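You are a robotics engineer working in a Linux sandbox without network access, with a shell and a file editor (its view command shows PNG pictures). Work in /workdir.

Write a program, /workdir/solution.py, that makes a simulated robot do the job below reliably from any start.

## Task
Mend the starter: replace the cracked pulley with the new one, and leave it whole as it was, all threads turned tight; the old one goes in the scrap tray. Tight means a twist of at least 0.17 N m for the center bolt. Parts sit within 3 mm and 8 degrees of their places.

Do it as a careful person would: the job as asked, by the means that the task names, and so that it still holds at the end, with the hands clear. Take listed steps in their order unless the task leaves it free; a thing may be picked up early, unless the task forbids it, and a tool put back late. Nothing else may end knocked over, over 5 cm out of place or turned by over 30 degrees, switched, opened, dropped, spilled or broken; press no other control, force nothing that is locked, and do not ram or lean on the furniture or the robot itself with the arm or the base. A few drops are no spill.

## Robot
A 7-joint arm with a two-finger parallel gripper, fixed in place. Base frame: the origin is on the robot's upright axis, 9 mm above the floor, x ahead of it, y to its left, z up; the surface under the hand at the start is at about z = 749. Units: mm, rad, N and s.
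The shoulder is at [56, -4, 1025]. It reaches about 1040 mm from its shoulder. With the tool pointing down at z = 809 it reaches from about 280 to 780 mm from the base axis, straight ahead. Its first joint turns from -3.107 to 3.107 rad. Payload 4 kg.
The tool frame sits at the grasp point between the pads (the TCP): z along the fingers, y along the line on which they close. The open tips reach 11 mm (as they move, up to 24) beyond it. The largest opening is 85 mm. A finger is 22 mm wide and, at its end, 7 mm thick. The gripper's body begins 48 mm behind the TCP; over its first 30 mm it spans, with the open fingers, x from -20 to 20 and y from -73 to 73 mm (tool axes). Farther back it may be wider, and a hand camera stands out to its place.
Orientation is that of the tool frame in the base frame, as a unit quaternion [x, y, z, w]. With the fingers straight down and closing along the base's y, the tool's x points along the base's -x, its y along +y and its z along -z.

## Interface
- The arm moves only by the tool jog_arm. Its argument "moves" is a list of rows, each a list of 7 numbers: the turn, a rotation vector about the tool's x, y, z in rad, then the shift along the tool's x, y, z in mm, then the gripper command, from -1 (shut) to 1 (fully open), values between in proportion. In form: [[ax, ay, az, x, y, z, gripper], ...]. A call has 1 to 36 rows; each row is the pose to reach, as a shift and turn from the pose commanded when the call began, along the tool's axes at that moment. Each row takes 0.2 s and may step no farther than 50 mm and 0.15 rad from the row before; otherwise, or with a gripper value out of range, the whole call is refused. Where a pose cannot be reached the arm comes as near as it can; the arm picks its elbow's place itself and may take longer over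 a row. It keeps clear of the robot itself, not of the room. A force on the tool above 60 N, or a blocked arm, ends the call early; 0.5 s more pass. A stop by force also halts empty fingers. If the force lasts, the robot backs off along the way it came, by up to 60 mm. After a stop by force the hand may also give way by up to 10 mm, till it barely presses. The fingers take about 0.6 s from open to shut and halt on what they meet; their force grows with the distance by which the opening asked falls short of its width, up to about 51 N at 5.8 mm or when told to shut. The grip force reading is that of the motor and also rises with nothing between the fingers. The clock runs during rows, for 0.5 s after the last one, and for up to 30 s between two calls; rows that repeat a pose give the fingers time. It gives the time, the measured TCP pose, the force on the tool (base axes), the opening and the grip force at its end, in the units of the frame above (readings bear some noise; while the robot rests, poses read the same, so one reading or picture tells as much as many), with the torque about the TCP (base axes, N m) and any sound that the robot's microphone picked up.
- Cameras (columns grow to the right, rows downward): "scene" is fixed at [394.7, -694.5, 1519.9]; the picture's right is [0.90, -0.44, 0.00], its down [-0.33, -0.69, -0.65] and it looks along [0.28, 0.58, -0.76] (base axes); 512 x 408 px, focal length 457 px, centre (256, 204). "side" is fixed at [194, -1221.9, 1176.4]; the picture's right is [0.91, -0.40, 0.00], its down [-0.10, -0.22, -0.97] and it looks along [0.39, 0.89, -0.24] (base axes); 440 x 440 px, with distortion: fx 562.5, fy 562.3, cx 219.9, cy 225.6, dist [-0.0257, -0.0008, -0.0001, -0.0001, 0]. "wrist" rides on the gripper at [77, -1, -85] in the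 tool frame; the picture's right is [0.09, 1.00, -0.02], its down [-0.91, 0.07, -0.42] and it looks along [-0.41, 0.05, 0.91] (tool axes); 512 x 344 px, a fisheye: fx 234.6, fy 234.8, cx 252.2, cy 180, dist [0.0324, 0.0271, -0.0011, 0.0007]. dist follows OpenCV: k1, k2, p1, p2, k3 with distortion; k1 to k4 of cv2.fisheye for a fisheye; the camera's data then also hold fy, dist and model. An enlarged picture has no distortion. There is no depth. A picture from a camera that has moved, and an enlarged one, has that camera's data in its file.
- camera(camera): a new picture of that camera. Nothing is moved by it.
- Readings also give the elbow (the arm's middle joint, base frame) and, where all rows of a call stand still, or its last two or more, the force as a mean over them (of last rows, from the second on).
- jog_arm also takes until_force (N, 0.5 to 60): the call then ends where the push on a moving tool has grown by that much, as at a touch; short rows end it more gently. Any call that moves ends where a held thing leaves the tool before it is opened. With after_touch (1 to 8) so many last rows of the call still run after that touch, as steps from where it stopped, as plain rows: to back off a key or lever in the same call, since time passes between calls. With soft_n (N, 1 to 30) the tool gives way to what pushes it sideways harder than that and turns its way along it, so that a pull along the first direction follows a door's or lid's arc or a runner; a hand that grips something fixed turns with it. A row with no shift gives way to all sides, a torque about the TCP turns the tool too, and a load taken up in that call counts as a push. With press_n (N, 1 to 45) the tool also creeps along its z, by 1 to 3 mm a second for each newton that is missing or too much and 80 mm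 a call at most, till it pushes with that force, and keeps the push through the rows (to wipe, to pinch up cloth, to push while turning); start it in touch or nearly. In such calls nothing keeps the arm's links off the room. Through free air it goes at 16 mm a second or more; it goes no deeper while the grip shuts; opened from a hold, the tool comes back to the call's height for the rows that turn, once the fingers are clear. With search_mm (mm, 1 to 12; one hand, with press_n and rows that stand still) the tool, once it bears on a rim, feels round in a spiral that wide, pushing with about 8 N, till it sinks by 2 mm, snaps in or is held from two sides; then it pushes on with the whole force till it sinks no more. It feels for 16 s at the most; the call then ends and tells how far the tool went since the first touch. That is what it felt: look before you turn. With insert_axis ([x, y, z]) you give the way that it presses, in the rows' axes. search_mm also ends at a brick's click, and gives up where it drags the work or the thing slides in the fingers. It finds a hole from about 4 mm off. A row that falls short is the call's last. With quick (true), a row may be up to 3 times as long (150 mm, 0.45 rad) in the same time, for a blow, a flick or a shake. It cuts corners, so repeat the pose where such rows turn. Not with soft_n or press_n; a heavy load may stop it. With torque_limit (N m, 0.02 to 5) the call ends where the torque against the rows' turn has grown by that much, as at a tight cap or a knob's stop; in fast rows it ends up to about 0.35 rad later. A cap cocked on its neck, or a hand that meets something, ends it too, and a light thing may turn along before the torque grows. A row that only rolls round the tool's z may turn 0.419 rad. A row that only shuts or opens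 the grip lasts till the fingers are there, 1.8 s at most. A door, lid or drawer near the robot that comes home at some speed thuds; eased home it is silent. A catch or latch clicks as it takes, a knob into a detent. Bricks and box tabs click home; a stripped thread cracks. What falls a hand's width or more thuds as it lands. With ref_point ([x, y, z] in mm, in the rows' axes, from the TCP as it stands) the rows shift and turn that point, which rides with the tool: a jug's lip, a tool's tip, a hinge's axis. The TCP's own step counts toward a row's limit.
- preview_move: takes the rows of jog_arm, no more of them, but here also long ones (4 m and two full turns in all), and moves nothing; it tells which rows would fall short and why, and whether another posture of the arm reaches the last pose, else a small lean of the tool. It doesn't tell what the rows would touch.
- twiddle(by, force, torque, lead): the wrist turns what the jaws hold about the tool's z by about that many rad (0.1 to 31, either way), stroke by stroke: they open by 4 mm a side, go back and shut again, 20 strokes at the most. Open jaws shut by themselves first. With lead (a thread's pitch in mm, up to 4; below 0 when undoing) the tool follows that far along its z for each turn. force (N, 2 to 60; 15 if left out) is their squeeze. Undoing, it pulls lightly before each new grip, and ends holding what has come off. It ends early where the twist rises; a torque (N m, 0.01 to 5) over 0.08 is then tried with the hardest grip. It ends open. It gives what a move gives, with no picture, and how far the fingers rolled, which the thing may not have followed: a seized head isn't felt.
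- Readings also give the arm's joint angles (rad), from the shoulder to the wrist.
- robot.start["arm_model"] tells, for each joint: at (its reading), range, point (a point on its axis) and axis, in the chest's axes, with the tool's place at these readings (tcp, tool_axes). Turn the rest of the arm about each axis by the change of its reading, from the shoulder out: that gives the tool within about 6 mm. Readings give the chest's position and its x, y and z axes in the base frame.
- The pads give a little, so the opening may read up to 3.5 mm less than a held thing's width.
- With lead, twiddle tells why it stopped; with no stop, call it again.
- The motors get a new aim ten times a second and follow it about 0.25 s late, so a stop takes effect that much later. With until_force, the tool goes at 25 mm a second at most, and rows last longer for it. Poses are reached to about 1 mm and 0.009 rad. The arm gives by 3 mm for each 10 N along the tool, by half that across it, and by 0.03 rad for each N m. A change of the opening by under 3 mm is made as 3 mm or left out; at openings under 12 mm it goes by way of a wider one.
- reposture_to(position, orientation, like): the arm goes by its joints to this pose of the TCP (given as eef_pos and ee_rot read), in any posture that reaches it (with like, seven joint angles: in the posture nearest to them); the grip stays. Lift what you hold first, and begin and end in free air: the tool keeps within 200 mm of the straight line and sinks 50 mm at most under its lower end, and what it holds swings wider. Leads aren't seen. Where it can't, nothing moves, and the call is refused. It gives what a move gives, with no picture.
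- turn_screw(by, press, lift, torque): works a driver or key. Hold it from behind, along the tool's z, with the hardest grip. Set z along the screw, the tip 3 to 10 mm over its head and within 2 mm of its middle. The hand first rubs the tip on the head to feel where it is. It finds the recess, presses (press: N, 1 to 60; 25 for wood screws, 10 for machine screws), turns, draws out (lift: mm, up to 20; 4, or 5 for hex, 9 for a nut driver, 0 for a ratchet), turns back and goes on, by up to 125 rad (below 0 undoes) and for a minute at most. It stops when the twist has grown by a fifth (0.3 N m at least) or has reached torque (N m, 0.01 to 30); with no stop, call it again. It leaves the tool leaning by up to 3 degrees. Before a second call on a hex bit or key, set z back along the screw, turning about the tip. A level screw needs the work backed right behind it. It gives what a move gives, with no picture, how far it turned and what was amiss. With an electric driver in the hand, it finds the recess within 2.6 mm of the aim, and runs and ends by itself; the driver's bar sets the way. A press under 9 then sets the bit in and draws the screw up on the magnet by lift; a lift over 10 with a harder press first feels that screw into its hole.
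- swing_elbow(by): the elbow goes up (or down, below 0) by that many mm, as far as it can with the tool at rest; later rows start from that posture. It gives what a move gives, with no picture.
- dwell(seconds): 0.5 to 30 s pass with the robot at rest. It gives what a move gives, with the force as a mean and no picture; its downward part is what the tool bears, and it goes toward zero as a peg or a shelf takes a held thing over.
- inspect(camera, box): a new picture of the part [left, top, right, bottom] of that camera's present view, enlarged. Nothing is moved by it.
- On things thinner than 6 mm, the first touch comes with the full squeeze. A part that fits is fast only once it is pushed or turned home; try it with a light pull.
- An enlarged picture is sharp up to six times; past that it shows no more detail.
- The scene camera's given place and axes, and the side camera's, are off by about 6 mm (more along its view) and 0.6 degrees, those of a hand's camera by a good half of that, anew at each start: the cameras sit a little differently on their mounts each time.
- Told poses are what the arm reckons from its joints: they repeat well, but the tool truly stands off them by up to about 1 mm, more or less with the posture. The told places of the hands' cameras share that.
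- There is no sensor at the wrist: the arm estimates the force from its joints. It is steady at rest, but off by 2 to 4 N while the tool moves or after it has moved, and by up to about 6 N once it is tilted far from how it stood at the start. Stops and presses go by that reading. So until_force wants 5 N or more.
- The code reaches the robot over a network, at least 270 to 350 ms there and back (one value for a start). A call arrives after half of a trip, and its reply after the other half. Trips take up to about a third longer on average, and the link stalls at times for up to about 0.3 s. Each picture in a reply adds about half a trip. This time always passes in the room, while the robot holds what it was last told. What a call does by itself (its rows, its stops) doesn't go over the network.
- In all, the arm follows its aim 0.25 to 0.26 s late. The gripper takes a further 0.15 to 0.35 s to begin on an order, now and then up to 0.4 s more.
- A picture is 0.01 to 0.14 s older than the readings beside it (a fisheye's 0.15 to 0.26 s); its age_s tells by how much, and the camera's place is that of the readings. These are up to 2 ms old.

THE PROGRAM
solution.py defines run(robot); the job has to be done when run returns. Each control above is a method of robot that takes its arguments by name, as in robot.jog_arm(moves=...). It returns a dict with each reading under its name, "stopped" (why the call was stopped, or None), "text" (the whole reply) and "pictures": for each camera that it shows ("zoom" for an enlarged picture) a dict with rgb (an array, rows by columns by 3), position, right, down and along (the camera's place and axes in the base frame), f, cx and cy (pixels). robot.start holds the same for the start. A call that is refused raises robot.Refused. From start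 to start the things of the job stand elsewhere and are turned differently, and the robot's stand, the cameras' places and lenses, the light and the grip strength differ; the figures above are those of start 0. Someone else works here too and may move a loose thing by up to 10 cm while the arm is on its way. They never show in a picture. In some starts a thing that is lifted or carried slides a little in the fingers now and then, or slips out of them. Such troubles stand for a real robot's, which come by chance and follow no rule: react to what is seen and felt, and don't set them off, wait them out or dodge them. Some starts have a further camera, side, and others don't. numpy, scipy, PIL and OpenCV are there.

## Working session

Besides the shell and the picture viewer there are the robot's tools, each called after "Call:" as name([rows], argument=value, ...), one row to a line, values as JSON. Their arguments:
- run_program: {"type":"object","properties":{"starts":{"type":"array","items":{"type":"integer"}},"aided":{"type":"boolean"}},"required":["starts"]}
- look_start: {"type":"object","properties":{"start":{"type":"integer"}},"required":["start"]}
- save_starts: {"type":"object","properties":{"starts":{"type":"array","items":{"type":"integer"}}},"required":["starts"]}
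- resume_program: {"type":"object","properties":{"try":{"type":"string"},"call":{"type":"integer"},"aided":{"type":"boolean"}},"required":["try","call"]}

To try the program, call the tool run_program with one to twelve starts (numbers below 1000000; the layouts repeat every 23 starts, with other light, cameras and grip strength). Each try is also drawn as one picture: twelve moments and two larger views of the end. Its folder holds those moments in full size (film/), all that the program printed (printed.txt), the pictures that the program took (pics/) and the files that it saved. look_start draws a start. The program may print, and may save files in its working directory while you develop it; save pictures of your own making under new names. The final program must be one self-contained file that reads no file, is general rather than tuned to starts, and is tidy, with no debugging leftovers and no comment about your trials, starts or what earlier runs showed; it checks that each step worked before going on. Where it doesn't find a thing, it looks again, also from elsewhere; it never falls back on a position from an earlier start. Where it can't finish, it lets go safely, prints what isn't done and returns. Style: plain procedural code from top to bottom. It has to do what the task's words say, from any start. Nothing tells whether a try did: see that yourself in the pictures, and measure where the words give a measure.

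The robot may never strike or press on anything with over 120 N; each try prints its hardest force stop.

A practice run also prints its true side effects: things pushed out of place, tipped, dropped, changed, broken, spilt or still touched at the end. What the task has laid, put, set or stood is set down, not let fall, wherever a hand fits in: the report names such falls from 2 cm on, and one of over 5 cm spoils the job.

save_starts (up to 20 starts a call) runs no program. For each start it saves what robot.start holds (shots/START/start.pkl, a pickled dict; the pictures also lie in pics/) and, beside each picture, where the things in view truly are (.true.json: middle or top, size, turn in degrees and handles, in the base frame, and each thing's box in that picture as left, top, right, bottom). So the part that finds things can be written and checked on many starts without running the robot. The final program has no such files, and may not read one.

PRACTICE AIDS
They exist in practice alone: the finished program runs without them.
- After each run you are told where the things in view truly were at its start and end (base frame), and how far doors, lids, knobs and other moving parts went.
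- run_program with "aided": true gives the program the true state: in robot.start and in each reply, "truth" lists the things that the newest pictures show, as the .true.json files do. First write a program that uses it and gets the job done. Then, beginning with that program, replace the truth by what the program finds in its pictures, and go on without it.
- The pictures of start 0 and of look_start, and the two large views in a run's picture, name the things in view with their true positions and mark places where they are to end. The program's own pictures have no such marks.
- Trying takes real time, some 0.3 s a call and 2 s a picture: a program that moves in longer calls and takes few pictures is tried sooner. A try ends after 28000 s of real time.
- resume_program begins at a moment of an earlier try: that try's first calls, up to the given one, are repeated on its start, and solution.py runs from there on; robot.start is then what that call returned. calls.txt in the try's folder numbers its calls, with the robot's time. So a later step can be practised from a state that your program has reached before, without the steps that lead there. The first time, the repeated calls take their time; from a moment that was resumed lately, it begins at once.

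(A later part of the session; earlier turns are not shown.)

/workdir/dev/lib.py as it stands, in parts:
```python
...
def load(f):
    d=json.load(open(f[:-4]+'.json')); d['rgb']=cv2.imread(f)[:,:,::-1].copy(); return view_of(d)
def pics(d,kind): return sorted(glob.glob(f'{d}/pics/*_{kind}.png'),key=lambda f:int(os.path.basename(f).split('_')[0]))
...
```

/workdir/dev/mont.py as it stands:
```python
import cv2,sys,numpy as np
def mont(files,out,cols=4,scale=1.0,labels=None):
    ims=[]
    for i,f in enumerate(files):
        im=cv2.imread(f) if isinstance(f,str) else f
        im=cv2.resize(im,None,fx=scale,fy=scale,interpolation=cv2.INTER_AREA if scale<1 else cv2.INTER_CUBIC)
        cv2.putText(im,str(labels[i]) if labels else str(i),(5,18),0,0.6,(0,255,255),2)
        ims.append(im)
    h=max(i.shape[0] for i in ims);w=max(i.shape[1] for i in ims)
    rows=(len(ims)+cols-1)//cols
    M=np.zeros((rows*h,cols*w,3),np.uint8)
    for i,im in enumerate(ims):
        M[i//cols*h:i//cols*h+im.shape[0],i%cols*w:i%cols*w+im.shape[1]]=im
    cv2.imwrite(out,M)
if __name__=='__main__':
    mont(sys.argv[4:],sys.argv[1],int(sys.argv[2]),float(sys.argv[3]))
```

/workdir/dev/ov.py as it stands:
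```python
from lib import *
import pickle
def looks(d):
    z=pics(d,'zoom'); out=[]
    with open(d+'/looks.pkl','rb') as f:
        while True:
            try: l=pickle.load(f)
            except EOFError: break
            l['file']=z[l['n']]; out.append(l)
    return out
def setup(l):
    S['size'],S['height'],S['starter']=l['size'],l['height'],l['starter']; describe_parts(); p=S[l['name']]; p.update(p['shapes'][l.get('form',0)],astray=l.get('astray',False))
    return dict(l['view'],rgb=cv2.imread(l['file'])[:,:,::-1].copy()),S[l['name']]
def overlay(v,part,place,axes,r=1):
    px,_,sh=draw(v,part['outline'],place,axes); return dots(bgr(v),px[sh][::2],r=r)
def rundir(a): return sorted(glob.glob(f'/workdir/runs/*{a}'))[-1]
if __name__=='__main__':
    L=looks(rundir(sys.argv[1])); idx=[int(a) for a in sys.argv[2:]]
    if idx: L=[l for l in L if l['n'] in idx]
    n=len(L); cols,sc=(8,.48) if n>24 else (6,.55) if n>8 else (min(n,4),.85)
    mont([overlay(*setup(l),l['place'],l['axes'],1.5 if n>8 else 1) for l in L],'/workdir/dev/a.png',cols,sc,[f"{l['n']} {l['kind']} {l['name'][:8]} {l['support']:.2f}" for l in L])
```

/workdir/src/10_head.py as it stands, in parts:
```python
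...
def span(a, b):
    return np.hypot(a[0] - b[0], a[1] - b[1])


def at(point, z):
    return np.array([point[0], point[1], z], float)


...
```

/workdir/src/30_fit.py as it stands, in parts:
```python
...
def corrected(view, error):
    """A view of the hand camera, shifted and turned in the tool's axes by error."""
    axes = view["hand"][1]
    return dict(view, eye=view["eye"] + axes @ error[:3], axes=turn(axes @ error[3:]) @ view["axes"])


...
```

```bash
cd /workdir; cat src/7*.py src/9*.py; cat dev/logs.py dev/inject.py dev/e1.py
```

```text
# ---------------------------------------------------------------- looking

def hand_view(picture):
    view = dict(view_of(picture), hand=(*S["tool"], S["reply"]["opening"]), load=S["load"])
    return corrected(view, S["camera error"])


def closeup(centre, radius):
    """An enlarged picture by the hand camera of a level circle."""
    place, axes = S["tool"]
    lens = dict(S["lens"], eye=place + axes @ S["lens"]["eye"], axes=axes @ S["lens"]["axes"])
    pixels = project(lens, [centre + radius * toward(angle) for angle in ANY_YAW])
    size = np.array(lens["rgb"].shape[1::-1])
    low = np.clip(pixels.min(0), 0, size - 40)
    high = np.clip(pixels.max(0), low + 40, size)
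    reply = S["robot"].inspect(camera="wrist", box=[int(value) for value in (*low, *high)])
    log_view(reply, hand_view(reply["pictures"]["zoom"]))
    return hand_view(reply["pictures"]["zoom"])


def see(part, centre, half, depth=0):
    """Looks for the part round centre from where the hand is, and notes its pose if it shows.

    It may lie up to depth higher or lower. Only a part that is astray may lean or lie on another face.
    """
    view = closeup(centre + UP * part["face"][0, 2], part["radius"] + half + 3)
    found = [(*sighting, form) for form in (part["shapes"] if part["astray"] else [{}])
             for sighting in sightings(view, {**part, **form}, centre, half, depth)]
    part["sightings"] = [dict(form, place=place, axes=axes, view=view)
                         for _, place, axes, form in sorted(found, key=lambda sighting: -sighting[0])]
    if found:
        part.update(part["sightings"][0])
    log_fit("see", view, part, part["place"] if found else centre, part["axes"], max([f[0] / 3 for f in found] + [0]), (centre, half, depth))
    return bool(found)


def look_at(part, centre, half, depth=0, turned=0.0):
    """Takes the hand camera over centre and looks for the part there."""
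    height = max(part["face"][0, 2] + rim_rise(part) + 60, 1.3 * (part["radius"] + half) - 20)
    if span(centre, S["starter"]) < 180:
        height = max(height, above_bench(BOLT_TOP) + 35 + S["load"] / 2 - centre[2])
    if not S["load"]:
        S["opening"] = 85.0 if part["radius"] + half > 40 else max(S["opening"], 40.0)
    yaws = heading(S["axes"]) + (turned * np.array([0.6, 1, -0.6, -1]) if turned else ANY_YAW)
    pose = easiest(centre, [55, 0, height], yaws)
    if clearance(*pose) < 15:
        pose = easiest(centre, [55, 0, height], ANY_YAW)
    if clearance(*pose) < 0 and part["astray"]:
        return False
    travel(*pose)
    return see(part, centre, half, depth)


def measure_astray(part):
    """Takes the full pose of a part that may lie on anything from two views. Tells whether they agree."""
    if not look_at(part, part["place"], 20, 22, turned=0.6):
        return False
    if part["pitch"]:
        return True
    slide(45 * toward(heading(S["axes"])), 15)
    views = [part["view"], closeup(part["place"] + UP * part["face"][0, 2], part["radius"] + 20)]
    ray = (views[0]["eye"] - part["place"]) / (views[0]["eye"] - part["place"])[2]
    fits = [fit_pose(views, part, part["place"] + ray * rise, part["axes"], [3, 3, 5, 0.1, 0.1, 0.1])
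            for rise in (0, -4, 4, -8, 8)]
    place, axes, support = max(fits, key=lambda fit: fit[2])
    log_fit("stereo", views[1], part, place, axes, support, None)
    if support > 0.45:
        level = axes[2, 2] > np.cos(1.5 / part["radius"] if part["upright"] else 0.25)
        part["axes"] = turn(UP * heading(axes)) if level else axes
        part["astray"] = not level or place[2] > above_bench(1.5 if part["upright"] else 4)
        part["place"] = at(place, max(place[2], above_bench(0)) if part["astray"] else above_bench(0))
    return support > 0.45


def search(part, centre, half):
    """Looks for a part that is astray round centre, and takes a closer look at whatever resembles it."""
    if not look_at(part, at(centre, above_bench(35)), half, 42, turned=1.0):
        return False
    sightings_left = part["sightings"]
    while sightings_left:
        first = sightings_left[0]
        part.update(first)
        if measure_astray(part):
            return True
        sightings_left = [other for other in sightings_left if span(other["place"], first["place"]) > 20]
    return False


def find(part):
    """Measures the part where it was last known to be, and searches the bench if it has gone from there."""
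    last = part["place"]
    if not part["astray"] and (look_at(part, last, 10) or look_at(part, last, 10, turned=1.2)):
        return
    part["astray"] = True
    log("SEARCH", part["name"])
    around = [SHOULDER + reach * toward(bearing(S["starter"]) + 160 * k / reach)
              for reach in (400, 560, 720) for k in range(-3, 4)]
    around = [place for place in around if room_at(place) > 100] + [S["starter"], last, last]
    for centre, half in [(last, 50)] + [(place, 115) for place in sorted(around, key=lambda place: span(place, last))]:
        if search(part, centre, half):
            return
    raise RuntimeError(f"the {part['name']} is nowhere to be seen")


def see_in_hand(part):
    """Measures how the part sits in the fingers, in which it may have slid."""
    tool, frame = S["tool"]
    place, axes = tool + frame @ part["held"][0], frame @ part["held"][1]
    views = [dict(closeup(place + UP * part["face"][0, 2], part["radius"] + 10), load=0)]
    spin = 0.02 if part["period"] == np.pi else 0.002
    best = still = fit_pose(views, part, place, axes, [0.8, 0.5, part["radius"] / 100, 0.003, 0.005, spin], frame)
    log_fit("held", views[0], part, *still, (place, axes))
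    log("shift", (still[0] - place) @ frame, turn_of(still[1] @ axes.T) @ frame * 57.3)
    for shift in (0, -3, 3, -6, 6):
        slid = fit_pose(views, part, place + frame[:, 0] * shift, axes, [3, 0.5, 2.5, 0.005, 0.06, 3 * spin], frame)
        if slid[2] > max(best[2], still[2] + 0.25):
            best = slid
            log_fit("slid", views[0], part, *slid, None)
    if best[2] > 0.45 and np.linalg.norm(best[0] - place) > 1.2 * part.get("blur", 0):
        part["held"] = (best[0] - tool) @ frame, frame.T @ best[1]


# ---------------------------------------------------------------- the job

def on_post(height):
    return at(S["starter"], above_bench(height))


def park(part):
    """Takes a part off the starter and lays it on the bench, noting how it was turned."""
    find(part)
    part["first yaw"] = heading(part["axes"])
    transfer(part, free_spot(max(part["radius"], 25)))


def mount(part, seat, yaw):
    transfer(part, on_post(seat), yaw, depth=(POST_TOP - seat) * S["height"] + 2)


def measure_bench():
    survey()
    calibrate()
    feel_levels()


def take_apart():
    old, pawls = S["old pulley"], (S["first pawl"], S["second pawl"])
    park(S["retainer"])
    S["spring"]["place"] = on_post(SPRING_SEAT)
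    old["place"] = S["housing"]["place"] = on_post(PULLEY_SEAT)
    find(old)
    for side, pawl in enumerate(pawls):
        pawl["place"], pawl["axes"] = pawl_seat(old, heading(old["axes"]) + side * np.pi)
    for part in (S["spring"], *pawls, old):
        park(part)


def fit_new_pulley():
    housing = S["housing"]
    find(housing)
    log("axis", housing["place"] - S["starter"])
    S["starter"][:2] = (S["starter"] + housing["place"])[:2] / 2
    mount(S["new pulley"], PULLEY_SEAT, S["old pulley"]["first yaw"])


def put_together():
    for pawl in (S["first pawl"], S["second pawl"]):
        place, axes = pawl_seat(S["new pulley"], pawl["first yaw"])
        transfer(pawl, place, heading(axes), depth=10 * S["height"])
    mount(S["spring"], SPRING_SEAT, S["spring"]["first yaw"])
    mount(S["retainer"], RETAINER_SEAT, S["retainer"]["first yaw"])


def scrap_old_pulley():
    old, tray = S["old pulley"], S["tray"]
    for _ in range(4):
        find(tray)
        if span(old["place"], tray["place"]) < 18:
            return
        transfer(old, at(tray["place"], above_bench(4)), tray=tray)
    raise RuntimeError("the old pulley does not lie in the tray")


def withdraw():
    """Sets down whatever is still held and lifts the hand clear of the work."""
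    if S["load"]:
        lay_aside(S["last taken"])
        let_go(S["last taken"])
    if "grid" in S:
        travel(*easiest(at(S["place"], max(S["place"][2], above_bench(220))), np.zeros(3), [heading(S["axes"])]))


def run(robot):
    S.clear()
    S.update({"robot": robot, "opening": 85.0, "load": 0, "height": 1.0, "camera error": np.zeros(6),
              "spots taken": []})
    note(robot.start)
    lens = view_of(robot.start["pictures"]["wrist"])
    S["lens"] = dict(lens, eye=(lens["eye"] - S["place"]) @ S["axes"], axes=S["axes"].T @ lens["axes"])
    steps = [(measure_bench, "finding the parts"),
             (loosen_bolt, "undoing the center bolt"),
             (take_apart, "taking off the retainer, the spring, the pawls and the cracked pulley"),
             (fit_new_pulley, "fitting the new pulley"),
             (put_together, "putting the pawls, the spring and the retainer back"),
             (tighten_bolt, "tightening the center bolt"),
             (scrap_old_pulley, "laying the cracked pulley in the scrap tray")]
    try:
        while steps:
            steps[0][0]()
            steps.pop(0)
        print("The starter is mended and the cracked pulley lies in the scrap tray.")
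    except Exception as trouble:
        log("TROUBLE", __import__("traceback").format_exc())
        print(f"Stopped, because {trouble}. Not done:", "; ".join(name for _, name in steps))
    withdraw()


import pickle
np.set_printoptions(precision=2, suppress=True, linewidth=200)
DEV = {"n": 0, "truth": [], "looks": []}
def log(*a):
    print(S.get('reply', {}).get('time_s'), *[round(float(x), 3) if isinstance(x, (float, np.floating)) else np.array(x) if isinstance(x, tuple) else x for x in a], file=open('log.txt', 'a'))
def log_reply(reply):
    ex = [l[:150] for l in reply['text'].split('\n') if not l.startswith(('chest', 'elbow', 'joint', 'time_s', 'eef_pos', 'ee_rot', 'ft_force', 'torque', 'opening', 'grip_force', 'mean force')) and 'as much as was asked' not in l]
    if ex and reply['time_s']: log('  note', ex, reply['eef_pos'], reply['opening'])
def log_map(heights, tall):
    im = cv2.applyColorMap(np.clip(heights * 0.85, 0, 255).astype(np.uint8), cv2.COLORMAP_TURBO)
    im[tall & ~ndimage.binary_erosion(tall)] = 255
    cv2.imwrite('map.png', im)
def log_view(reply, view):
    DEV["n"] += 1; DEV["truth"] = reply.get("truth", []); moved()
NAMES = {"retainer": "pawl retainer", "spring": "friction spring", "first pawl": "starter pawl", "second pawl": "starter pawl", "old pulley": "cracked pulley", "new pulley": "new pulley", "tray": "scrap tray"}
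def log_fit(kind, view, part, place, axes, support, args):
    ts = [t for t in DEV["truth"] if t["name"] == NAMES.get(part["name"]) and "centre" in t]
    extra = []
    if ts:
        t = min(ts, key=lambda t: span(t["centre"], place))
        extra = ['err', place - at(t["centre"], t["foot_top_z"][0]), round(float(np.degrees(wrap(heading(axes) - np.radians(t["yaw"]), part["period"]))), 1) if part["period"] else '', 'tilt', t["tilt"]]
    log('#%d' % (DEV["n"] - 1), kind, part["name"] + ('' if part["upright"] else '-side' if part["period"] == np.pi else '-back'), place, round(float(np.degrees(heading(axes))), 1), round(float(np.degrees(np.arccos(min(1, axes[2, 2])))), 1), 'sup', round(float(support), 2), *extra)
    with open('looks.pkl', 'ab') as f:
        pickle.dump(dict(n=DEV["n"] - 1, kind=kind, name=part["name"], form=[i for i, f in enumerate(part["shapes"]) if f["face"] is part["face"]][0], astray=part["astray"], place=place, axes=axes, support=support, args=args, size=S["size"], height=S["height"], truth=DEV["truth"], starter=S["starter"],
                         view={k: view[k] for k in ("eye", "axes", "f", "c", "dist", "model", "hand", "load")}), f)
def log_room(poses):
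    if "grid" in S:
        c = min([clearance(*p) for p in poses if p[0][2] < above_bench(260)] + [99])
        if c < 8 and S["reply"]["time_s"] > DEV.get("room", 0) + 25: DEV["room"] = S["reply"]["time_s"]; log("ROOM", round(c))
def moved():
    seen = DEV.setdefault("others", {})
    for t in DEV["truth"]:
        if "centre" in t and t["name"] not in (*NAMES.values(), "center bolt", "cover bolt"):
            if span(seen.setdefault(t["name"], t["centre"]), t["centre"]) > 1.5: log("MOVED", round(span(seen[t["name"]], t["centre"])), t["name"]); seen[t["name"]] = t["centre"]


# practice only: lets a part go during a carry, to exercise the recovery
import sys as _sys
_follow, _carry = follow, carry
def carry(part, place, yaw):
    rng = DEV.setdefault("rng", np.random.default_rng(int(abs(S["survey"][0]["eye"]).sum() * 10) + SEED))
    key = (part["name"], [f.f_code.co_name for f in (_sys._getframe(3), _sys._getframe(4))][:] .count("take_apart"))
    if key not in DEV and part["name"] in DROPS:
        DEV[key] = True
        if rng.random() < DROPS[part["name"]]: DEV["drop"] = rng.random()
    try: return _carry(part, place, yaw)
    finally: DEV.pop("drop", None)
def follow(poses, **options):
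    if "drop" in DEV and not options:
        k = int(DEV.pop("drop") * (len(poses) - 1))
        if k and not _follow(poses[:k]): return False
        S["opening"] = S["last taken"]["width"] + 8
        _follow(poses[k:k + 3])
        S["opening"] = 0.0
        _follow([(S["place"], S["axes"])])
        note_place(S["last taken"])
        log("DROP", round(span(S["place"], S["starter"])), round(S["last taken"]["place"][2] - S["starter"][2]))
        return False
    return _follow(poses, **options)
def rep(f, a, b):
    p='/workdir/src/'+f; s=open(p).read(); assert s.count(a)==1, (f, a, s.count(a)); open(p,'w').write(s.replace(a,b))
def cut(f, a, b, new):
    p='/workdir/src/'+f; s=open(p).read(); i=s.index(a); j=s.index(b,i) if b else len(s); open(p,'w').write(s[:i]+new+s[j:])
```

```bash
cd /workdir; cat src/8*.py
```

```text
# ---------------------------------------------------------------- getting to know the bench

def survey_pose(direction):
    return at(SHOULDER + 540 * toward(direction), 1200), downward(direction, 0.55)


def survey_from(direction):
    move(*survey_pose(direction))
    S["survey"].append(add_colours(hand_view(S["robot"].camera(camera="wrist")["pictures"]["wrist"])))


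def likely_places(colour, radius, height, margin):
    """Where the survey shows a patch of this colour and radius with bare bench round it."""
    grid, score = level_grid(S["starter"], 700, 5), 0
    rings = [(colour, 0.45 * radius, height), (colour, radius, height), ("covered", radius, height),
             ("bare", margin, 0)]
    for view in S["survey"]:
        bare = bare_bench(view)
        score = score + ring_score([dict(view, bare=bare, covered=1 - bare)], rings, grid, [S["size"]])
    return [place for merit, place in best_places(ndimage.gaussian_filter(score, 1.5), grid, 5) if merit > 0.02]


def spot_loose_thing(part, *patch):
    """Finds a thing on the bench by its colour, and makes sure of it by its outline."""
    for aside in (0, 0.3, -0.3):
        for place in likely_places(part["colour"], *patch):
            survey_from(bearing(place) + aside)
            if see(part, place, 30, 60):
                eye = S["survey"][-1]["eye"]
                growth = (eye[2] - place[2]) / (eye[2] - part["place"][2])
                part["place"], S["size"] = eye + (part["place"] - eye) * growth, S["size"] * growth
                describe_parts()
                return True
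    return False


def raise_elbow(direction):
    """Brings the arm up high and into its plain posture, from which it reaches the whole bench."""
    move(at(S["place"], max(S["place"][2], 1190)), S["axes"])
    for first_joint in (direction + 0.55, direction, direction - 0.55):
        place, axes = survey_pose(first_joint)
        try:
            return note(S["robot"].reposture_to(position=place.tolist(), like=[first_joint, 0.2, 0, 1.3, 0, 1.1, 0],
                                                orientation=Rotation.from_matrix(axes).as_quat().tolist()))
        except S["robot"].Refused:
            continue


def survey():
    """Looks over the bench from high up for the starter, the new pulley, the tray and what is in the way."""
    S["survey"] = [add_colours(view_of(S["reply"]["pictures"]["scene"]))]
    direction = bearing(spot_starter(S["survey"])[1])
    raise_elbow(direction)
    for asides in ((0.55, 0, -0.55), (-1.0, -0.25, 0.25, 1.0)):
        for aside in asides:
            survey_from(direction + aside)
        score, S["starter"], S["size"] = spot_starter(S["survey"])
        log("starter", score, S["starter"], S["size"])
        describe_parts()
        if score > 0.08 and spot_loose_thing(S["tray"], 64, 8, 125) and spot_loose_thing(S["new pulley"], 46, 15, 88):
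            map_bench()
            return
    raise RuntimeError("the starter, the new pulley and the tray were not all found")


def calibrate():
    """Sees the retainer from four sides, which tells its place, its size and how the hand camera truly sits."""
    retainer, direction = S["retainer"], bearing(S["starter"])
    centre = at(S["starter"], above_bench(RETAINER_SEAT))
    move(*survey_pose(direction))
    move(at(SHOULDER + min(span(centre, SHOULDER), 590) * toward(direction), 1130), downward(direction, 0.1))
    spread = np.array([20, 20, 20, 0.1, 3, 3, 3, 0.005, 0.005, 0.005])
    for aside in (0, 0.3, -0.3):
        looks = []
        for roll, offset in ((0, [30, 0, 150]), (1.7, [0, 30, 75]), (0, [45, 0, 75]), (-1.7, [0, -30, 75])):
            travel(*easiest(centre, offset, direction + aside + roll * np.array([0.85, 1, 1.15])))
            if see(retainer, centre, *((15, 12) if looks else (25, 35))):
                centre = retainer["place"]
                looks.append((retainer["place"], S["tool"][0] + S["tool"][1] @ S["lens"]["eye"], S["tool"][1]))

        def misfit(scaled):
            shift, growth, camera_shift, camera_turn = np.split(scaled * spread, [3, 4, 7])
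            return np.concatenate([(eye + axes @ camera_shift + turn(axes @ camera_turn) @ (place - eye) * (1 + growth)
                                    - centre - shift) / 0.15 for place, eye, axes in looks] + [scaled])

        result = least_squares(misfit, np.zeros(10))
        log("calibration", len(looks), result.cost, result.x * spread * [1, 1, 1, 100, 1, 1, 1, 1e3, 1e3, 1e3])
        if len(looks) == 4 and result.cost < 60:
            values = result.x * spread
            retainer["place"], S["camera error"] = centre + values[:3], values[4:]
            S["starter"], S["size"] = retainer["place"] - UP * RETAINER_SEAT, S["size"] * (1 + values[3])
            return
    raise RuntimeError("the starter could not be measured")


def free_spot(radius):
    """The handiest bare piece of the bench for a part of this radius."""
    grid, room = S["grid"], S["to anything"]
    for place, taken in S["spots taken"] + [(S[name]["place"], S[name]["radius"]) for name in PARTS
                                            if "place" in S[name]]:
        room = np.minimum(room, np.linalg.norm(grid[..., :2] - place[:2], axis=2) - taken)
    reach = np.linalg.norm(grid[..., :2] - SHOULDER[:2], axis=2)
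    passage = np.min([room_at(grid + share * (S["starter"] - grid)) for share in (0, 0.2, 0.4, 0.6)], axis=0)
    cost = (np.linalg.norm(grid - S["starter"], axis=2) + 5 * np.maximum(radius + 50 - room, 0)
            + 4 * np.maximum(160 - passage.reshape(reach.shape), 0) + 3 * np.maximum(abs(reach - 520) - 110, 0))
    cost[(room < radius + 15) | (S["to tall"] < 85) | (abs(reach - 490) > 190)] = np.inf
    if np.isinf(cost.min()):
        raise RuntimeError("there is no room on the bench to lay a part down")
    return grid[np.unravel_index(np.argmin(cost), cost.shape)].copy()


def feel_levels():
    """Touches the retainer and the bench, which settles all heights and that of the hand camera."""
    retainer, direction = S["retainer"], bearing(S["starter"])
    brim = feel_height(retainer["place"] - (18 * S["size"] + 16) * toward(direction), 20, [direction])
    bench = feel_height(at(free_spot(20), brim - 56), 20, direction + ANY_YAW)
    S["height"], S["starter"] = (brim - bench) / (RETAINER_SEAT + 1.8), at(S["starter"], bench)
    log("levels", brim, bench, S["height"], S["size"])
    if not 0.75 < S["height"] < 1.25:
        raise RuntimeError("the heights that were felt make no sense")
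    S["camera error"][2] += retainer["place"][2] - above_bench(RETAINER_SEAT)
    retainer["place"][2] = above_bench(RETAINER_SEAT)
    S["new pulley"]["place"][2] = S["tray"]["place"][2] = bench
    S["survey"] = [corrected(view, S["camera error"]) if "hand" in view else view for view in S["survey"]]
    describe_parts()
    map_bench()


# ---------------------------------------------------------------- moving a part
# A goal has a place, a yaw (None where any will do), the depth to which the part slides on there,
# and the tray if it lies in that.

def carrying_height(part, point):
    """The z for a carried part's underside: low over the bench, and just clear of the starter."""
    closed = part is not S["retainer"] and span(S["retainer"]["place"], S["starter"]) < 10
    levels = [BOLT_TOP if closed else POST_TOP, RETAINER_SEAT, 33]
    return above_bench(np.interp(span(point, S["starter"]) - part["radius"], [25, 60, 85], levels)) + 9


def goal_yaws(part, goal):
    """The yaws with which the part may be left at the goal."""
    if goal["yaw"] is None:
        return ANY_YAW
    return goal["yaw"] + np.arange(0, 2 * np.pi - 0.1, part["period"] or 2 * np.pi)


def grip_pose(grip, place, axes, lean):
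    """The tool's pose that has this grip on a part with this pose."""
    tool_axes = axes @ downward(grip["grip_yaw"], lean)
    tips = place + axes @ (grip["grip"] + UP * 7 * abs(lean))
    return tips - tool_axes[:, 2] * tip_length(grip["width"]), tool_axes


def finger_room(part, grip):
    """The least room between the open fingers and the things round the part."""
    others = [S[name] for name in (*PARTS, "housing") if name != part["name"] and "place" in S[name]]
    points = np.vstack([other["bumps"] @ other["axes"].T + other["place"] for other in others])
    place, axes = grip_pose(grip, part["place"], part["axes"], 0)
    x, y, z = ((points - place) @ axes).T
    above, aside = tip_length(grip["width"]) - z, abs(y) - grip["width"] / 2
    return np.max([abs(x) - 11 - 0.1 * above, -above, -aside, aside - grip["play"] / 2 - 7 - 0.2 * above], axis=0).min()


def choose_grip(part, goal, failed_grips):
    """The grip and the hand's lean with which to take the part, and the part's yaw at the goal."""
    def drawback(grip):
        alike = [np.cos(grip["grip_yaw"] - failed["grip_yaw"]) ** 8 for failed in failed_grips
                 if span(grip["grip"], failed["grip"]) < 4]
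        return 4 * max(2 - finger_room(part, grip), 0) ** 2 + 6 * sum(alike) + (0 if grip["plain"] else 8)

    def cost(grip, place, axes, lean):
        return awkwardness(*grip_pose(grip, at(place, carrying_height(part, place)), axes, lean))

    ranked = sorted(((drawback(grip), grip) for grip in part["grips"]), key=lambda entry: entry[0])
    least, best = np.inf, None
    for lean in LEANS:
        for taking, grip in ranked:
            if taking + 30 * abs(lean) > least:
                break
            taking += 30 * abs(lean) + cost(grip, part["place"], part["axes"], lean)
            first = wrap(heading(part["axes"]) + grip["grip_yaw"] - bearing(part["place"]))
            for yaw in goal_yaws(part, goal):
                roll = wrap(yaw + grip["grip_yaw"] - bearing(goal["place"])) - first
                total = taking + cost(grip, goal["place"], turn(UP * yaw), lean) + 0.3 * abs(roll)
                if total < least:
                    least, best = total, (grip, lean, yaw)
    log("grip", least, best[0]["grip"], best[0]["grip_yaw"], best[0]["plain"], finger_room(part, best[0]), *best[1:])
    return best


def holding(part):
    return abs(S["reply"]["opening"] - part["width"]) < 2.5


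def note_place(part):
    tool, frame = S["tool"]
    part.update(place=tool + frame @ part["held"][0], axes=frame @ part["held"][1])


def let_go(part):
    set_fingers(max(part["width"], S["reply"]["opening"]) + part["play"])
    S["load"] = 0
    slide(UP * 24, 6)


def take(part, lean, pull):
    """Grips the part where it was just seen. Tells whether it has the right width and comes with a light pull."""
    place, axes = grip_pose(part, part["place"], part["axes"], lean)
    S["opening"] = part["width"] + part["play"]
    before = place + part["axes"][:, 2] * 32
    if travel(before + UP * rim_rise(part), axes) and travel(before, axes):
        if not slide(place - S["place"], 4, until_force=8):
            slide(UP * 1.5, 1)
    if np.linalg.norm(S["place"] - place) > 6:
        log("BLOCKED", S["tool"][0] - place)
        slide(UP * 24, 6)
        return False
    offset = (part["place"] - S["tool"][0]) @ axes
    part["held"] = offset * [1, 0, 1], axes.T @ part["axes"]
    set_fingers(0)
    log("took", part["name"], S["reply"]["opening"], part["width"], S["tool"][0] - place)
    if holding(part) and slide(UP * 8, 2, until_force=pull):
        S["load"], S["last taken"] = part["radius"], part
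        return True
    log("STUCK")
    if holding(part):
        slide(place - S["place"], 2)
    let_go(part)
    return False


def tool_pose_for(part, place, yaw):
    """The tool's pose that has the held part level at this place and yaw."""
    axes = turn(UP * yaw) @ part["held"][1].T
    return place - axes @ part["held"][0], axes


def carry(part, place, yaw):
    """Lifts the held part straight off its seat and takes it over place. Tells whether it came along."""
    note_place(part)
    below = S["place"][2] - part["place"][2]
    rise = carrying_height(part, part["place"]) - part["place"][2] + rim_rise(part)
    came = slide(UP * max(rise, 2), 4, until_force=20) and holding(part)
    if came:
        over, axes = tool_pose_for(part, at(place, carrying_height(part, place)), yaw)
        came = move(over, axes, 22, floor=lambda point: carrying_height(part, point) + below, **detour(over, axes))
    note_place(part)
    return came and holding(part)


def lower(part, goal, yaw):
    """Lowers the held part onto its goal, feeling for the way in. Tells whether it went all the way down."""
    place, axes = tool_pose_for(part, goal["place"], yaw)
    move(at(place, min(S["place"][2], place[2] + (goal["depth"] or 30) + 7)), axes, pace=10)
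    slide(at(place, place[2] - 8) - S["place"], 1.5, until_force=6)
    log("lowered", S["tool"][0] - place, S["reply"]["ft_force"])
    for search in (0, 2, 3.5) if goal["depth"] else (0,):
        if S["tool"][0][2] < place[2] + 1.2 or not holding(part):
            break
        press_down(10, 10, search_mm=search) if search else press_down(7, 8)
        log("pressed", search, S["tool"][0] - place, S["reply"]["ft_force"])
    note_place(part)
    down = holding(part) and S["tool"][0][2] < place[2] + (2 if goal["depth"] else 7)
    if down:
        part.update(place=at(part["place"], goal["place"][2]), astray=False)
    return down


def deliver(part, goal, yaw):
    """Brings the held part to its goal. Tells whether it rests there."""
    for _ in range(4):
        if not carry(part, goal["place"], yaw):
            return False
        tray = goal["tray"]
        if tray and not (see(tray, tray["place"], 10) and span(tray["place"], goal["place"]) < 5):
            find(tray)
            goal["place"] = at(tray["place"], goal["place"][2])
            continue
        if part["upright"]:
            see_in_hand(part)
        if lower(part, goal, yaw):
            return True
        if not (tray or goal["depth"]):
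            S["spots taken"].append((goal["place"], part["radius"]))
            goal["place"] = free_spot(part["radius"])
    return False


def lay_aside(part):
    """Sets a part that is still held down on the bench, or failing that on whatever is under it."""
    try:
        rests = deliver(part, {"place": free_spot(part["radius"]), "depth": 0, "tray": None}, heading(part["axes"]))
    except RuntimeError:
        rests = False
    if not rests and holding(part):
        slide(at(S["place"], above_bench(15)) - S["place"], 3, until_force=6)
        note_place(part)


def is_at(part, goal):
    turned = 0 if goal["yaw"] is None else wrap(heading(part["axes"]) - goal["yaw"], part["period"] or 2 * np.pi)
    log("at?", part["name"], part["place"] - goal["place"], turned)
    most_off, most_turned = (2.6, 0.1) if goal["depth"] else (15, 0.25)
    return (span(part["place"], goal["place"]) < most_off and abs(turned) < most_turned
            and abs(part["place"][2] - goal["place"][2]) < 3 and part["axes"][2, 2] > np.cos(0.1))


def roll_over(part, yaw, width, last_lean):
    """Takes a fallen part with the hand leaning far back and sets it down with the hand leaning forward.

    Tells whether it stayed in the fingers.
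    """
    grip_yaw = np.pi / 2 * round((yaw - heading(part["axes"])) / (np.pi / 2))
    held = dict(part, grip=toward(grip_yaw) * 7.5 + UP * 2.5, grip_yaw=grip_yaw, width=width, play=14)
    rolled = take(held, LEAN_BACK, pull=12)
    if rolled:
        axes = downward(yaw, last_lean)
        slide(UP * 10, 4)
        move(part["place"] + UP * 26 - axes[:, 2] * tip_length(width), axes, pace=4)
        slide(-UP * 23, 1, until_force=5)
        rolled = holding(held)
        log("ROLLED", S["reply"]["opening"], S["reply"]["stopped"])
        let_go(held)
    part["astray"] = True
    move(S["place"] + UP * 30, downward(yaw))
    return rolled


def turn_upright(part):
    """Takes a part that has fallen over to where the hand has room to lean, and rolls it till it is upright.

    A pawl whose bevel faces up cannot be held by its ends, so it is first turned end over end.
    """
    spot = free_spot(80)
    yaw = min(ANY_YAW, key=lambda yaw: sum(awkwardness(spot, downward(yaw, lean))
                                           + max(160 - span(spot - 130 * lean * toward(yaw), S["starter"]), 0)
                                           for lean in (LEAN_BACK, LEAN_FAR_FORWARD)))
    for _ in range(8):
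        transfer(part, spot, yaw + np.pi, to_roll=True)
        if part["upright"]:
            return
        if not roll_over(part, yaw, part["length"], LEAN_FORWARD):
            transfer(part, spot, yaw + np.pi / 2, to_roll=True)
            if not part["upright"]:
                roll_over(part, yaw, part["grips"][0]["width"], LEAN_FAR_FORWARD)
    raise RuntimeError(f"the {part['name']} has fallen over and could not be set upright")


def transfer(part, place, yaw=None, depth=0.0, tray=None, to_roll=False):
    """Takes the part to a place and sees that it lies there. One that is to be rolled is left if upright."""
    goal, failed_grips = {"place": place, "yaw": yaw, "depth": depth, "tray": tray}, []
    for _ in range(12):
        find(part)
        if not (part["upright"] or to_roll):
            turn_upright(part)
        if is_at(part, goal) or (part["upright"] and to_roll):
            return
        grip, lean, last_yaw = choose_grip(part, goal, failed_grips)
        part.update(grip, astray=True)
        if not take(part, lean, pull=12 + 2 * len(failed_grips)):
            failed_grips.append(grip)
            if part is S["retainer"] and span(part["place"], S["starter"]) < 3:
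                loosen_bolt()  # its thread may have caught again
            continue
        failed_grips = []
        arrived = (grip["plain"] or not depth) and deliver(part, goal, last_yaw)
        if holding(part) and not arrived:
            log("ASIDE")
            lay_aside(part)
        let_go(part)
    raise RuntimeError(f"the {part['name']} could not be put in its place")


# ---------------------------------------------------------------- the center bolt

def feel_bolt():
    """The z of the bolt's top."""
    top = feel_height(at(S["starter"], above_bench(BOLT_TOP) + 4), 12, bearing(S["starter"]) + ANY_YAW)
    log("bolt top", top - S["starter"][2])
    if top < above_bench(RETAINER_TOP) + 4:
        raise RuntimeError("the center bolt is not in its hole")
    return top


def turn_bolt(top, by, **limit):
    """Turns the bolt by its head and leaves it. Gives the reason why the turning ended early, if it did."""
    set_fingers(16 * S["size"] + 13)
    tips = at(S["starter"], top - 6 * S["size"])
    slide(tips - S["axes"][:, 2] * tip_length(16) - S["place"], 4, until_force=8)
    note(S["robot"].twiddle(by=by, force=35, lead=float(np.sign(by)) * THREAD_PITCH, **limit))
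    reason = S["reply"]["stopped"] or ""
    if "still held" in reason:
        S["opening"] = 0.0
        slide(-UP * 3, 1, until_force=5)
    set_fingers(16 * S["size"] + 13)
    slide(UP * 24, 6)
    return reason


def loosen_bolt():
    """Undoes the bolt and leaves it standing in the retainer's hole."""
    for _ in range(10):
        top = feel_bolt()
        S.setdefault("tight bolt top", top)
        if "come off" in turn_bolt(top, -31):
            return
    raise RuntimeError("the center bolt did not come loose")


def tighten_bolt():
    """Runs the bolt down until the wrist feels it tight and its top is felt to be as low as it was."""
    top = feel_bolt()
    for _ in range(12):
        tight = "torque asked" in turn_bolt(top, 31, torque=TIGHT_TWIST)
        top = feel_bolt()
        if tight and top < S["tight bolt top"] + 1:
            return
        if tight:
            turn_bolt(top, -4)
            top = feel_bolt()
    raise RuntimeError("the center bolt did not come tight")
```

```bash
cd /workdir; ls runs | tail -60; ls runs/019_start126 runs/019_start126/pics | head -40; cat dev/t18.py; cat dev/t17.py; cat dev/lib.py; cat dev/sum.py
```

```text
016_start106
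016_start107
016_start108
016_start109
016_start110
016_start111
017_start103
017_start106
017_start111
017_start112
017_start113
017_start114
017_start115
017_start116
017_start117
017_start118
017_start119
017_start120
018_start103
018_start114
018_start120
019_start121
019_start122
019_start123
019_start124
019_start125
019_start126
019_start127
019_start128
019_start129
019_start130
020_start131
020_start132
020_start133
020_start134
020_start135
020_start136
020_start137
020_start138
020_start139
020_start140
020_start141
020_start142
021_start121
021_start122
021_start123
021_start124
021_start126
021_start127
021_start128
021_start129
021_start130
022_start121
022_start122
022_start123
022_start126
022_start127
022_start129
022_start130
022_start142
runs/019_start126:
calls.txt
film
film.png
log.txt
looks.pkl
map.png
pics
printed.txt
solution.py

runs/019_start126/pics:
000_scene.json
000_scene.png
000_side.json
000_side.png
000_wrist.json
000_wrist.png
005_wrist.json
005_wrist.png
008_wrist.json
008_wrist.png
010_wrist.json
010_wrist.png
013_wrist.json
013_wrist.png
014_zoom.json
014_zoom.png
017_wrist.json
017_wrist.png
018_zoom.json
018_zoom.png
024_zoom.json
024_zoom.png
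027_zoom.json
027_zoom.png
030_zoom.json
030_zoom.png
033_zoom.json
033_zoom.png
from ov import *
out=[]
for d in sorted(glob.glob('/workdir/runs/019_*'))+sorted(glob.glob('/workdir/runs/017_*')):
    L=looks(d); r=[]
    for a,b in zip(L,L[1:]):
        if b['kind']!='stereo': continue
        v0,_=setup(a); v1,p=setup(b)
        ts=[t for t in b['truth'] if 'centre' in t and t['name'].split()[-1]==b['name'].split()[-1] and span(t['centre'],b['place'])<12]
        s=fit_pose([v0,v1],p,b['place'],b['axes'],[3,3,5,.1,.1,.1])[2]
        r.append(f"{b['name'].split()[-1][:2]}{b.get('form',0)}{'' if ts else 'X'}:{s:.2f}")
    print(d[-3:],' '.join(r[:22]))
from ov import *
from multiprocessing import Pool
cv2.setNumThreads(1)
def coil(view, pitch, centre, half, soft, sig):
    grid = level_grid(centre, half + 10, 0.5)
    pixels = project(view, grid)
    stride = np.median(np.linalg.norm(np.diff(pixels, axis=0), axis=2))
    image = cv2.GaussianBlur(view["rgb"].astype(np.float32), (0, 0), max(0.5, 0.4 * stride))
    image = cv2.GaussianBlur(np.log(sample(image, pixels, cv2.BORDER_REPLICATE) + 25), (0, 0), 0.9).mean(2)
    cells=np.dstack(np.meshgrid(np.arange(len(grid)),np.arange(len(grid))))
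    comb=0
    K=int(sys.argv[3])
    for yaw in ANY_YAW[:8]:
        for p in (0.78,1.0):
            lines=np.array([sample(image,cells+k*p*pitch*toward(yaw)[:2],cv2.BORDER_REPLICATE) for k in range(-K,K+1)])
            comb=np.maximum(comb,(np.diff(lines,axis=0)*((-1.0)**np.arange(K+1,3*K+1))[:,None,None]).min(0))
    comb=comb/(comb+soft)*(inside(view, pixels) & ~behind_hand(view, grid))
    f=ndimage.gaussian_filter(comb*ndimage.gaussian_filter(edge_directions(view,grid),4),sig)
    best=abs(f); by=np.angle(f)/2%np.pi; bp=0*best
    best[np.linalg.norm(grid-centre,axis=2)>half]=0
    return grid,best,by,bp
def job(a):
    k,l=a; v,p=setup(l); c,half,d=l['args']
    ts=[t for t in l['truth'] if t['name']=='friction spring' and 'centre' in t]
    c=at(c,S['starter'][2]+40)
    grid,e,by,bp=coil(v,2.8*S['height'],c,half,float(sys.argv[1]),float(sys.argv[2]))
    px=project(v,grid); sc=v['f'][0]/np.linalg.norm(v['eye']-c); near=np.zeros(e.shape,bool); s=''
    if ts:
        tp=project(v,np.array(ts[0]['centre'],float)+UP*6); near=np.linalg.norm(px-tp,axis=2)<18*sc
        if (e*near).max()>0 and e[np.unravel_index(np.argmin(np.linalg.norm(px-tp,axis=2)),e.shape)]>0:
            i=np.unravel_index(np.argmax(e*near),e.shape); s=f"TRUE t{ts[0]['tilt']} {e[i]:.3f} off {np.linalg.norm(px[i]-tp)/sc:.1f} yaw {np.degrees(by[i]):.0f} p{bp[i]}"
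    j=np.unravel_index(np.argmax(e*~near),e.shape)
    im=cv2.resize(cv2.getRectSubPix(bgr(v),(int(44*sc),)*2,tuple(map(float,px[j]))),(160,160),interpolation=cv2.INTER_CUBIC)
    return k,l['n'],half,s,e[j],im
if __name__=='__main__':
    J=[(k,l) for k in (121,122,123,128,130) for l in looks(rundir(f'019_start{k}')) if l['name']=='spring' and l['kind']=='see' and l['astray'] and l['args'][1]>30]
    R=Pool(os.cpu_count()).map(job,J)
    for r in R:
        if r[3]: print(*r[:4],'false %.3f'%r[4])
    R.sort(key=lambda r:-r[4]); print(len(R),[round(float(r[4]),3) for r in R[:30]])
    mont([r[5] for r in R[:20]],'a.png',10,1,[f'{r[0]}#{r[1]} {r[4]:.3f}' for r in R[:20]])
import glob,json,sys,os,time
for f in sorted(glob.glob('/workdir/src/*.py')): exec(compile(open(f).read(),f,'exec'))
np.set_printoptions(precision=2,suppress=True,linewidth=170)
sys.path.insert(0,'/workdir/dev')
from mont import mont
def load(f):
    d=json.load(open(f[:-4]+'.json')); d['rgb']=cv2.imread(f)[:,:,::-1].copy(); return view_of(d)
def pics(d,kind): return sorted(glob.glob(f'{d}/pics/*_{kind}.png'),key=lambda f:int(os.path.basename(f).split('_')[0]))
def bgr(v): return (v['rgb'] if isinstance(v,dict) else v)[:,:,::-1].copy()
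def dots(im,px,col=(0,255,0),r=1):
    for p in np.reshape(px,(-1,2)):
        if np.all(np.abs(p)<5000): cv2.circle(im,(int(round(p[0]*8)),int(round(p[1]*8))),int(r*8),col,-1,cv2.LINE_AA,3)
    return im
import sys,glob,re,collections
for d in sorted(glob.glob(f'/workdir/runs/{sys.argv[1]}_*'),key=lambda d:int(d.split('start')[1])):
    L=open(d+'/log.txt').read().split('\n'); out=[]; part=''
    for l in L:
        w=l.split()
        if len(w)<2: continue
        nums=[float(x) for x in re.findall(r'-?\d+\.\d*',l)]
        if w[1]=='calibration': out.append(f'cal{w[2]}/{float(w[3]):.0f}')
        elif w[1]=='levels': out.append(f'h{w[4]} s{w[5]}')
        elif w[1]=='took': out.append('|'+w[2][:3]+('' if abs(nums[1]-nums[2])<1.2 else f'(W{nums[1]})'))
        elif w[1]=='lowered' and abs(nums[3])>1.2: out.append(f'L{nums[3]:.0f}')
        elif w[1]=='pressed': out.append(f'p{w[2]}:{nums[3]:.0f}')
        elif w[1]=='bolt': pass
        elif w[1]=='note':
            if 'rolled' in l:
                if 'stopped' in l: out.append('off' if 'come off' in l else 'TIGHT' if 'torque asked' in l else l[l.index('stopped'):][:90])
                if 'sound' in l: out.append(l[l.index('sound'):][:50])
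            elif 'first touch' not in l or 'sound' in l: out.append('<'+w[0]+l[l.index('[')+1:][:110]+'>')
        elif w[1][0]=='#':
            sup=float(w[w.index('sup')+1])
            if w[2]=='slid' and (not out or not out[-1].startswith(w[1]+'slid')): out.append(w[1]+'slid')
            elif sup<.6: out.append(f'{w[1]}{w[3][:3]}={sup}')
        elif w[1].isupper(): out.append(' '.join(w[1:])[:20] if w[1] not in ('SEARCH','TROUBLE') else w[1][:4])
    print(d.split('start')[1],open(d+'/printed.txt').read().strip().split(". Not done")[0].replace("The starter is mended and the cracked pulley lies in the scrap tray.","OK")[-90:],'::',' '.join(out))
```

```bash
cd /workdir; cat dev/ov.py; grep -l "map_bench" dev/t*.py; cat dev/t16.py; cat runs/019_start126/printed.txt | head; head -30 runs/019_start126/calls.txt; head -12 runs/019_start126/log.txt; nproc
```

```text
from lib import *
import pickle
def looks(d):
    z=pics(d,'zoom'); out=[]
    with open(d+'/looks.pkl','rb') as f:
        while True:
            try: l=pickle.load(f)
            except EOFError: break
            l['file']=z[l['n']]; out.append(l)
    return out
def setup(l):
    S['size'],S['height'],S['starter']=l['size'],l['height'],l['starter']; describe_parts(); p=S[l['name']]; p.update(p['shapes'][l.get('form',0)],astray=l.get('astray',False))
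    return dict(l['view'],rgb=cv2.imread(l['file'])[:,:,::-1].copy()),S[l['name']]
def overlay(v,part,place,axes,r=1):
    px,_,sh=draw(v,part['outline'],place,axes); return dots(bgr(v),px[sh][::2],r=r)
def rundir(a): return sorted(glob.glob(f'/workdir/runs/*{a}'))[-1]
if __name__=='__main__':
    L=looks(rundir(sys.argv[1])); idx=[int(a) for a in sys.argv[2:]]
    if idx: L=[l for l in L if l['n'] in idx]
    n=len(L); cols,sc=(8,.48) if n>24 else (6,.55) if n>8 else (min(n,4),.85)
    mont([overlay(*setup(l),l['place'],l['axes'],1.5 if n>8 else 1) for l in L],'/workdir/dev/a.png',cols,sc,[f"{l['n']} {l['kind']} {l['name'][:8]} {l['support']:.2f}" for l in L])
from ov import *
ims=[];lab=[]
for k in (121,122,123,128,130):
    L=looks(rundir(f'019_start{k}')); c=[]
    for l in L:
        ts=[t for t in l['truth'] if t['name']=='friction spring' and 'centre' in t and 20<t['tilt']<160]
        if l['name']!='spring' or not ts: continue
        v,p=setup(l); t=ts[0]; px=project(v,np.array(t['centre'],float)); sc=v['f'][0]/np.linalg.norm(v['eye']-t['centre'])
        if not inside(v,px,10*sc): continue
        c.append((sc,l['n'],cv2.resize(cv2.getRectSubPix(bgr(v),(int(44*sc),)*2,tuple(map(float,px))),(240,240),interpolation=cv2.INTER_CUBIC),t))
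    seen=set()
    for sc,n,im,t in sorted(c,key=lambda x:-x[0]):
        if n in seen or len(seen)>=7: continue
        seen.add(n); ims.append(im); lab.append(f'{k}#{n} {sc:.1f} t{t["tilt"]}')
    print(k,len(c),c[0][3] if c else None)
mont(ims,'a.png',7,1,lab)
Stopped, because the first pawl has fallen over and could not be set upright. Not done: putting the pawls, the spring and the retainer back; tightening the center bolt; laying the cracked pulley in the scrap tray
1 2.8 s jog_arm
2 10.9 s reposture_to
3 12.3 s jog_arm
4 12.7 s camera
5 16.1 s jog_arm
6 16.5 s camera
7 19.9 s jog_arm
8 20.2 s camera
9 25.4 s jog_arm
10 25.7 s camera
11 26.3 s inspect
12 32.0 s jog_arm
13 32.4 s camera
14 33.0 s inspect
15 38.1 s jog_arm
16 40.3 s jog_arm
17 43.6 s jog_arm
18 44.0 s inspect
19 49.1 s jog_arm
20 49.5 s inspect
21 54.6 s jog_arm
22 55.0 s inspect
23 60.1 s jog_arm
24 60.4 s inspect
25 65.6 s jog_arm
26 67.0 s jog_arm
27 70.4 s jog_arm
28 72.3 s jog_arm
29 73.7 s jog_arm
30 75.3 s jog_arm
19.9 starter 0.299 [670. -86. 794.] 1.06
25.4 #0 see tray [ 709.57 -342.57  770.49] 35.5 0.0 sup 0.92 err [  5.57  -1.57 -20.51] -0.5 tilt 0
32.0 #1 see new pulley [657.71 212.22 827.25] -90.7 0.0 sup 0.98 err [ 1.71  5.22 36.25] 0.3 tilt 0
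43.6 #2 see retainer [668.21 -85.78 846.23] 0.0 0.0 sup 0.98 err [ 6.21  2.22 -1.77]  tilt 0
49.1 #3 see retainer [661.11 -81.85 845.97] 0.0 0.0 sup 0.97 err [-0.89  6.15 -2.03]  tilt 0
54.6 #4 see retainer [667.58 -85.76 846.15] 0.0 0.0 sup 0.97 err [ 5.58  2.24 -1.85]  tilt 0
60.1 #5 see retainer [664.64 -92.94 846.  ] 0.0 0.0 sup 0.97 err [ 2.64 -4.94 -2.  ]  tilt 0
60.1 calibration 4 2.494 [-2.39  5.34 -0.06  0.28 -4.28  2.4  -0.06 -0.79 -5.04 -0.51]
86.5 levels 848.893 791.009 1.032 1.087
99.3 bolt top 81.199
179.8   note ['fingers rolled: -15.708', 'strokes: 6'] [662.2, -87.4, 894.2] 22.3
195.5 bolt top 84.586
2
```

```bash
cd /workdir/dev; cat > mapdata.py <<'E'
from ov import *
import re
def dataset():
    out=[]
    for d in sorted(glob.glob('/workdir/runs/01[2-9]_*')+glob.glob('/workdir/runs/02[1-9]_*')):
        try: L=looks(d)
        except Exception: continue
        log=open(d+'/log.txt').read().split('\n')
        cal=[l for l in log if ' calibration' in l]; lev=[l for l in log if ' levels' in l]
        if not cal or not lev or not L[0]['truth']: continue
        vals=np.array(cal[-1][cal[-1].index('[')+1:-1].split(),float); err=vals[4:]*[1,1,1,1e-3,1e-3,1e-3]
        brim,bench,h,s=map(float,lev[-1].split()[2:6])
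        things={}
        for l in L:
            for t in l['truth']:
                if 'centre' in t: things.setdefault(t['name'],t)
        w=pics(d,'wrist'); lens=np.diag([-1.,1,-1]).T@load(w[0])['axes']
        views=[load(pics(d,'scene')[0])]
        for f in w[1:]:
            v=load(f); v['hand']=(None,v['axes']@lens.T,85); views.append(corrected(v,err))
        out.append(dict(d=d,views=views,size=s,height=h,bench=bench,things=things,starter=at(things['pawl retainer']['centre'],bench)))
    return out
if __name__=='__main__':
    D=dataset(); pickle.dump(D,open('/tmp/mapdata.pkl','wb')); print(len(D))
    import collections
    c=collections.defaultdict(list)
    for e in D:
        for n,t in e['things'].items(): c[n].append((t.get('size'),t['foot_top_z'][1]-e['bench'],span(t['centre'],e['starter'])))
    for n,v in c.items(): print(n,len(v),v[0][0],np.round([min(x[1] for x in v),max(x[1] for x in v)]),np.round([min(x[2] for x in v),max(x[2] for x in v)]))
E
time python3 mapdata.py; python3 - <<'E'
import pickle,glob
for f in sorted(glob.glob('/workdir/shots/*/start.pkl'))[:25]:
    d=pickle.load(open(f,'rb')); print(d['eef_pos'],d['ee_rot'])
E
```

```text
78
[460.3, 2.1, 1031.4] [0.001, 1.0, 0.0, 0.001]
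[459.8, -17.1, 1034.8] [0.001, 1.0, 0.0, 0.0]
[372.6, -387.7, 912.3] [0.0, 1.0, 0.001, -0.001]
[360.2, 108.0, 1162.6] [0.0, 1.0, -0.001, 0.001]
[488.5, -238.7, 1009.2] [-0.001, 1.0, 0.0, 0.0]
[472.9, -145.4, 1090.4] [-0.001, 1.0, 0.0, 0.0]
[123.0, -443.0, 1048.9] [0.0, 1.0, -0.001, 0.001]
[313.0, -336.8, 1056.7] [0.0, 1.0, 0.0, 0.0]
[490.4, -186.2, 921.2] [0.0, 1.0, 0.0, 0.0]
[501.7, -209.5, 1026.3] [0.0, 1.0, 0.0, 0.001]
[194.8, -416.9, 1085.9] [-0.001, 1.0, -0.001, 0.0]
[289.5, -305.1, 1106.7] [0.0, 1.0, 0.0, 0.0]
[482.0, -85.2, 1027.4] [-0.001, 1.0, 0.0, 0.001]
[393.5, -185.6, 1160.6] [-0.001, 1.0, 0.0, -0.002]
[344.4, -353.3, 1012.1] [0.001, 1.0, 0.0, 0.0]
[253.1, -362.1, 1053.7] [0.001, 1.0, -0.001, 0.0]
[359.3, 110.7, 1166.7] [0.001, 1.0, 0.0, -0.001]
[392.8, 187.9, 1094.9] [0.0, 1.0, 0.0, 0.0]
[542.8, -28.4, 999.2] [0.0, 1.0, 0.0, 0.001]
[196.0, -408.7, 1032.1] [0.0, 1.0, 0.0, 0.0]
[-30.1, -375.1, 1059.5] [0.0, 1.0, 0.0, 0.0]
[316.3, -334.6, 939.3] [0.0, 1.0, 0.0, 0.0]
[459.3, 33.8, 1109.0] [0.001, 1.0, 0.002, 0.001]Traceback (most recent call last):
  File "/workdir/dev/mapdata.py", line 28, in <module>
    for n,t in e['things'].items(): c[n].append((t.get('size'),t['foot_top_z'][1]-e['bench'],span(t['centre'],e['starter'])))
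                                                               ~^^^^^^^^^^^^^^
KeyError: 'foot_top_z'

real	0m5.502s
user	0m4.264s
sys	0m0.664s
```

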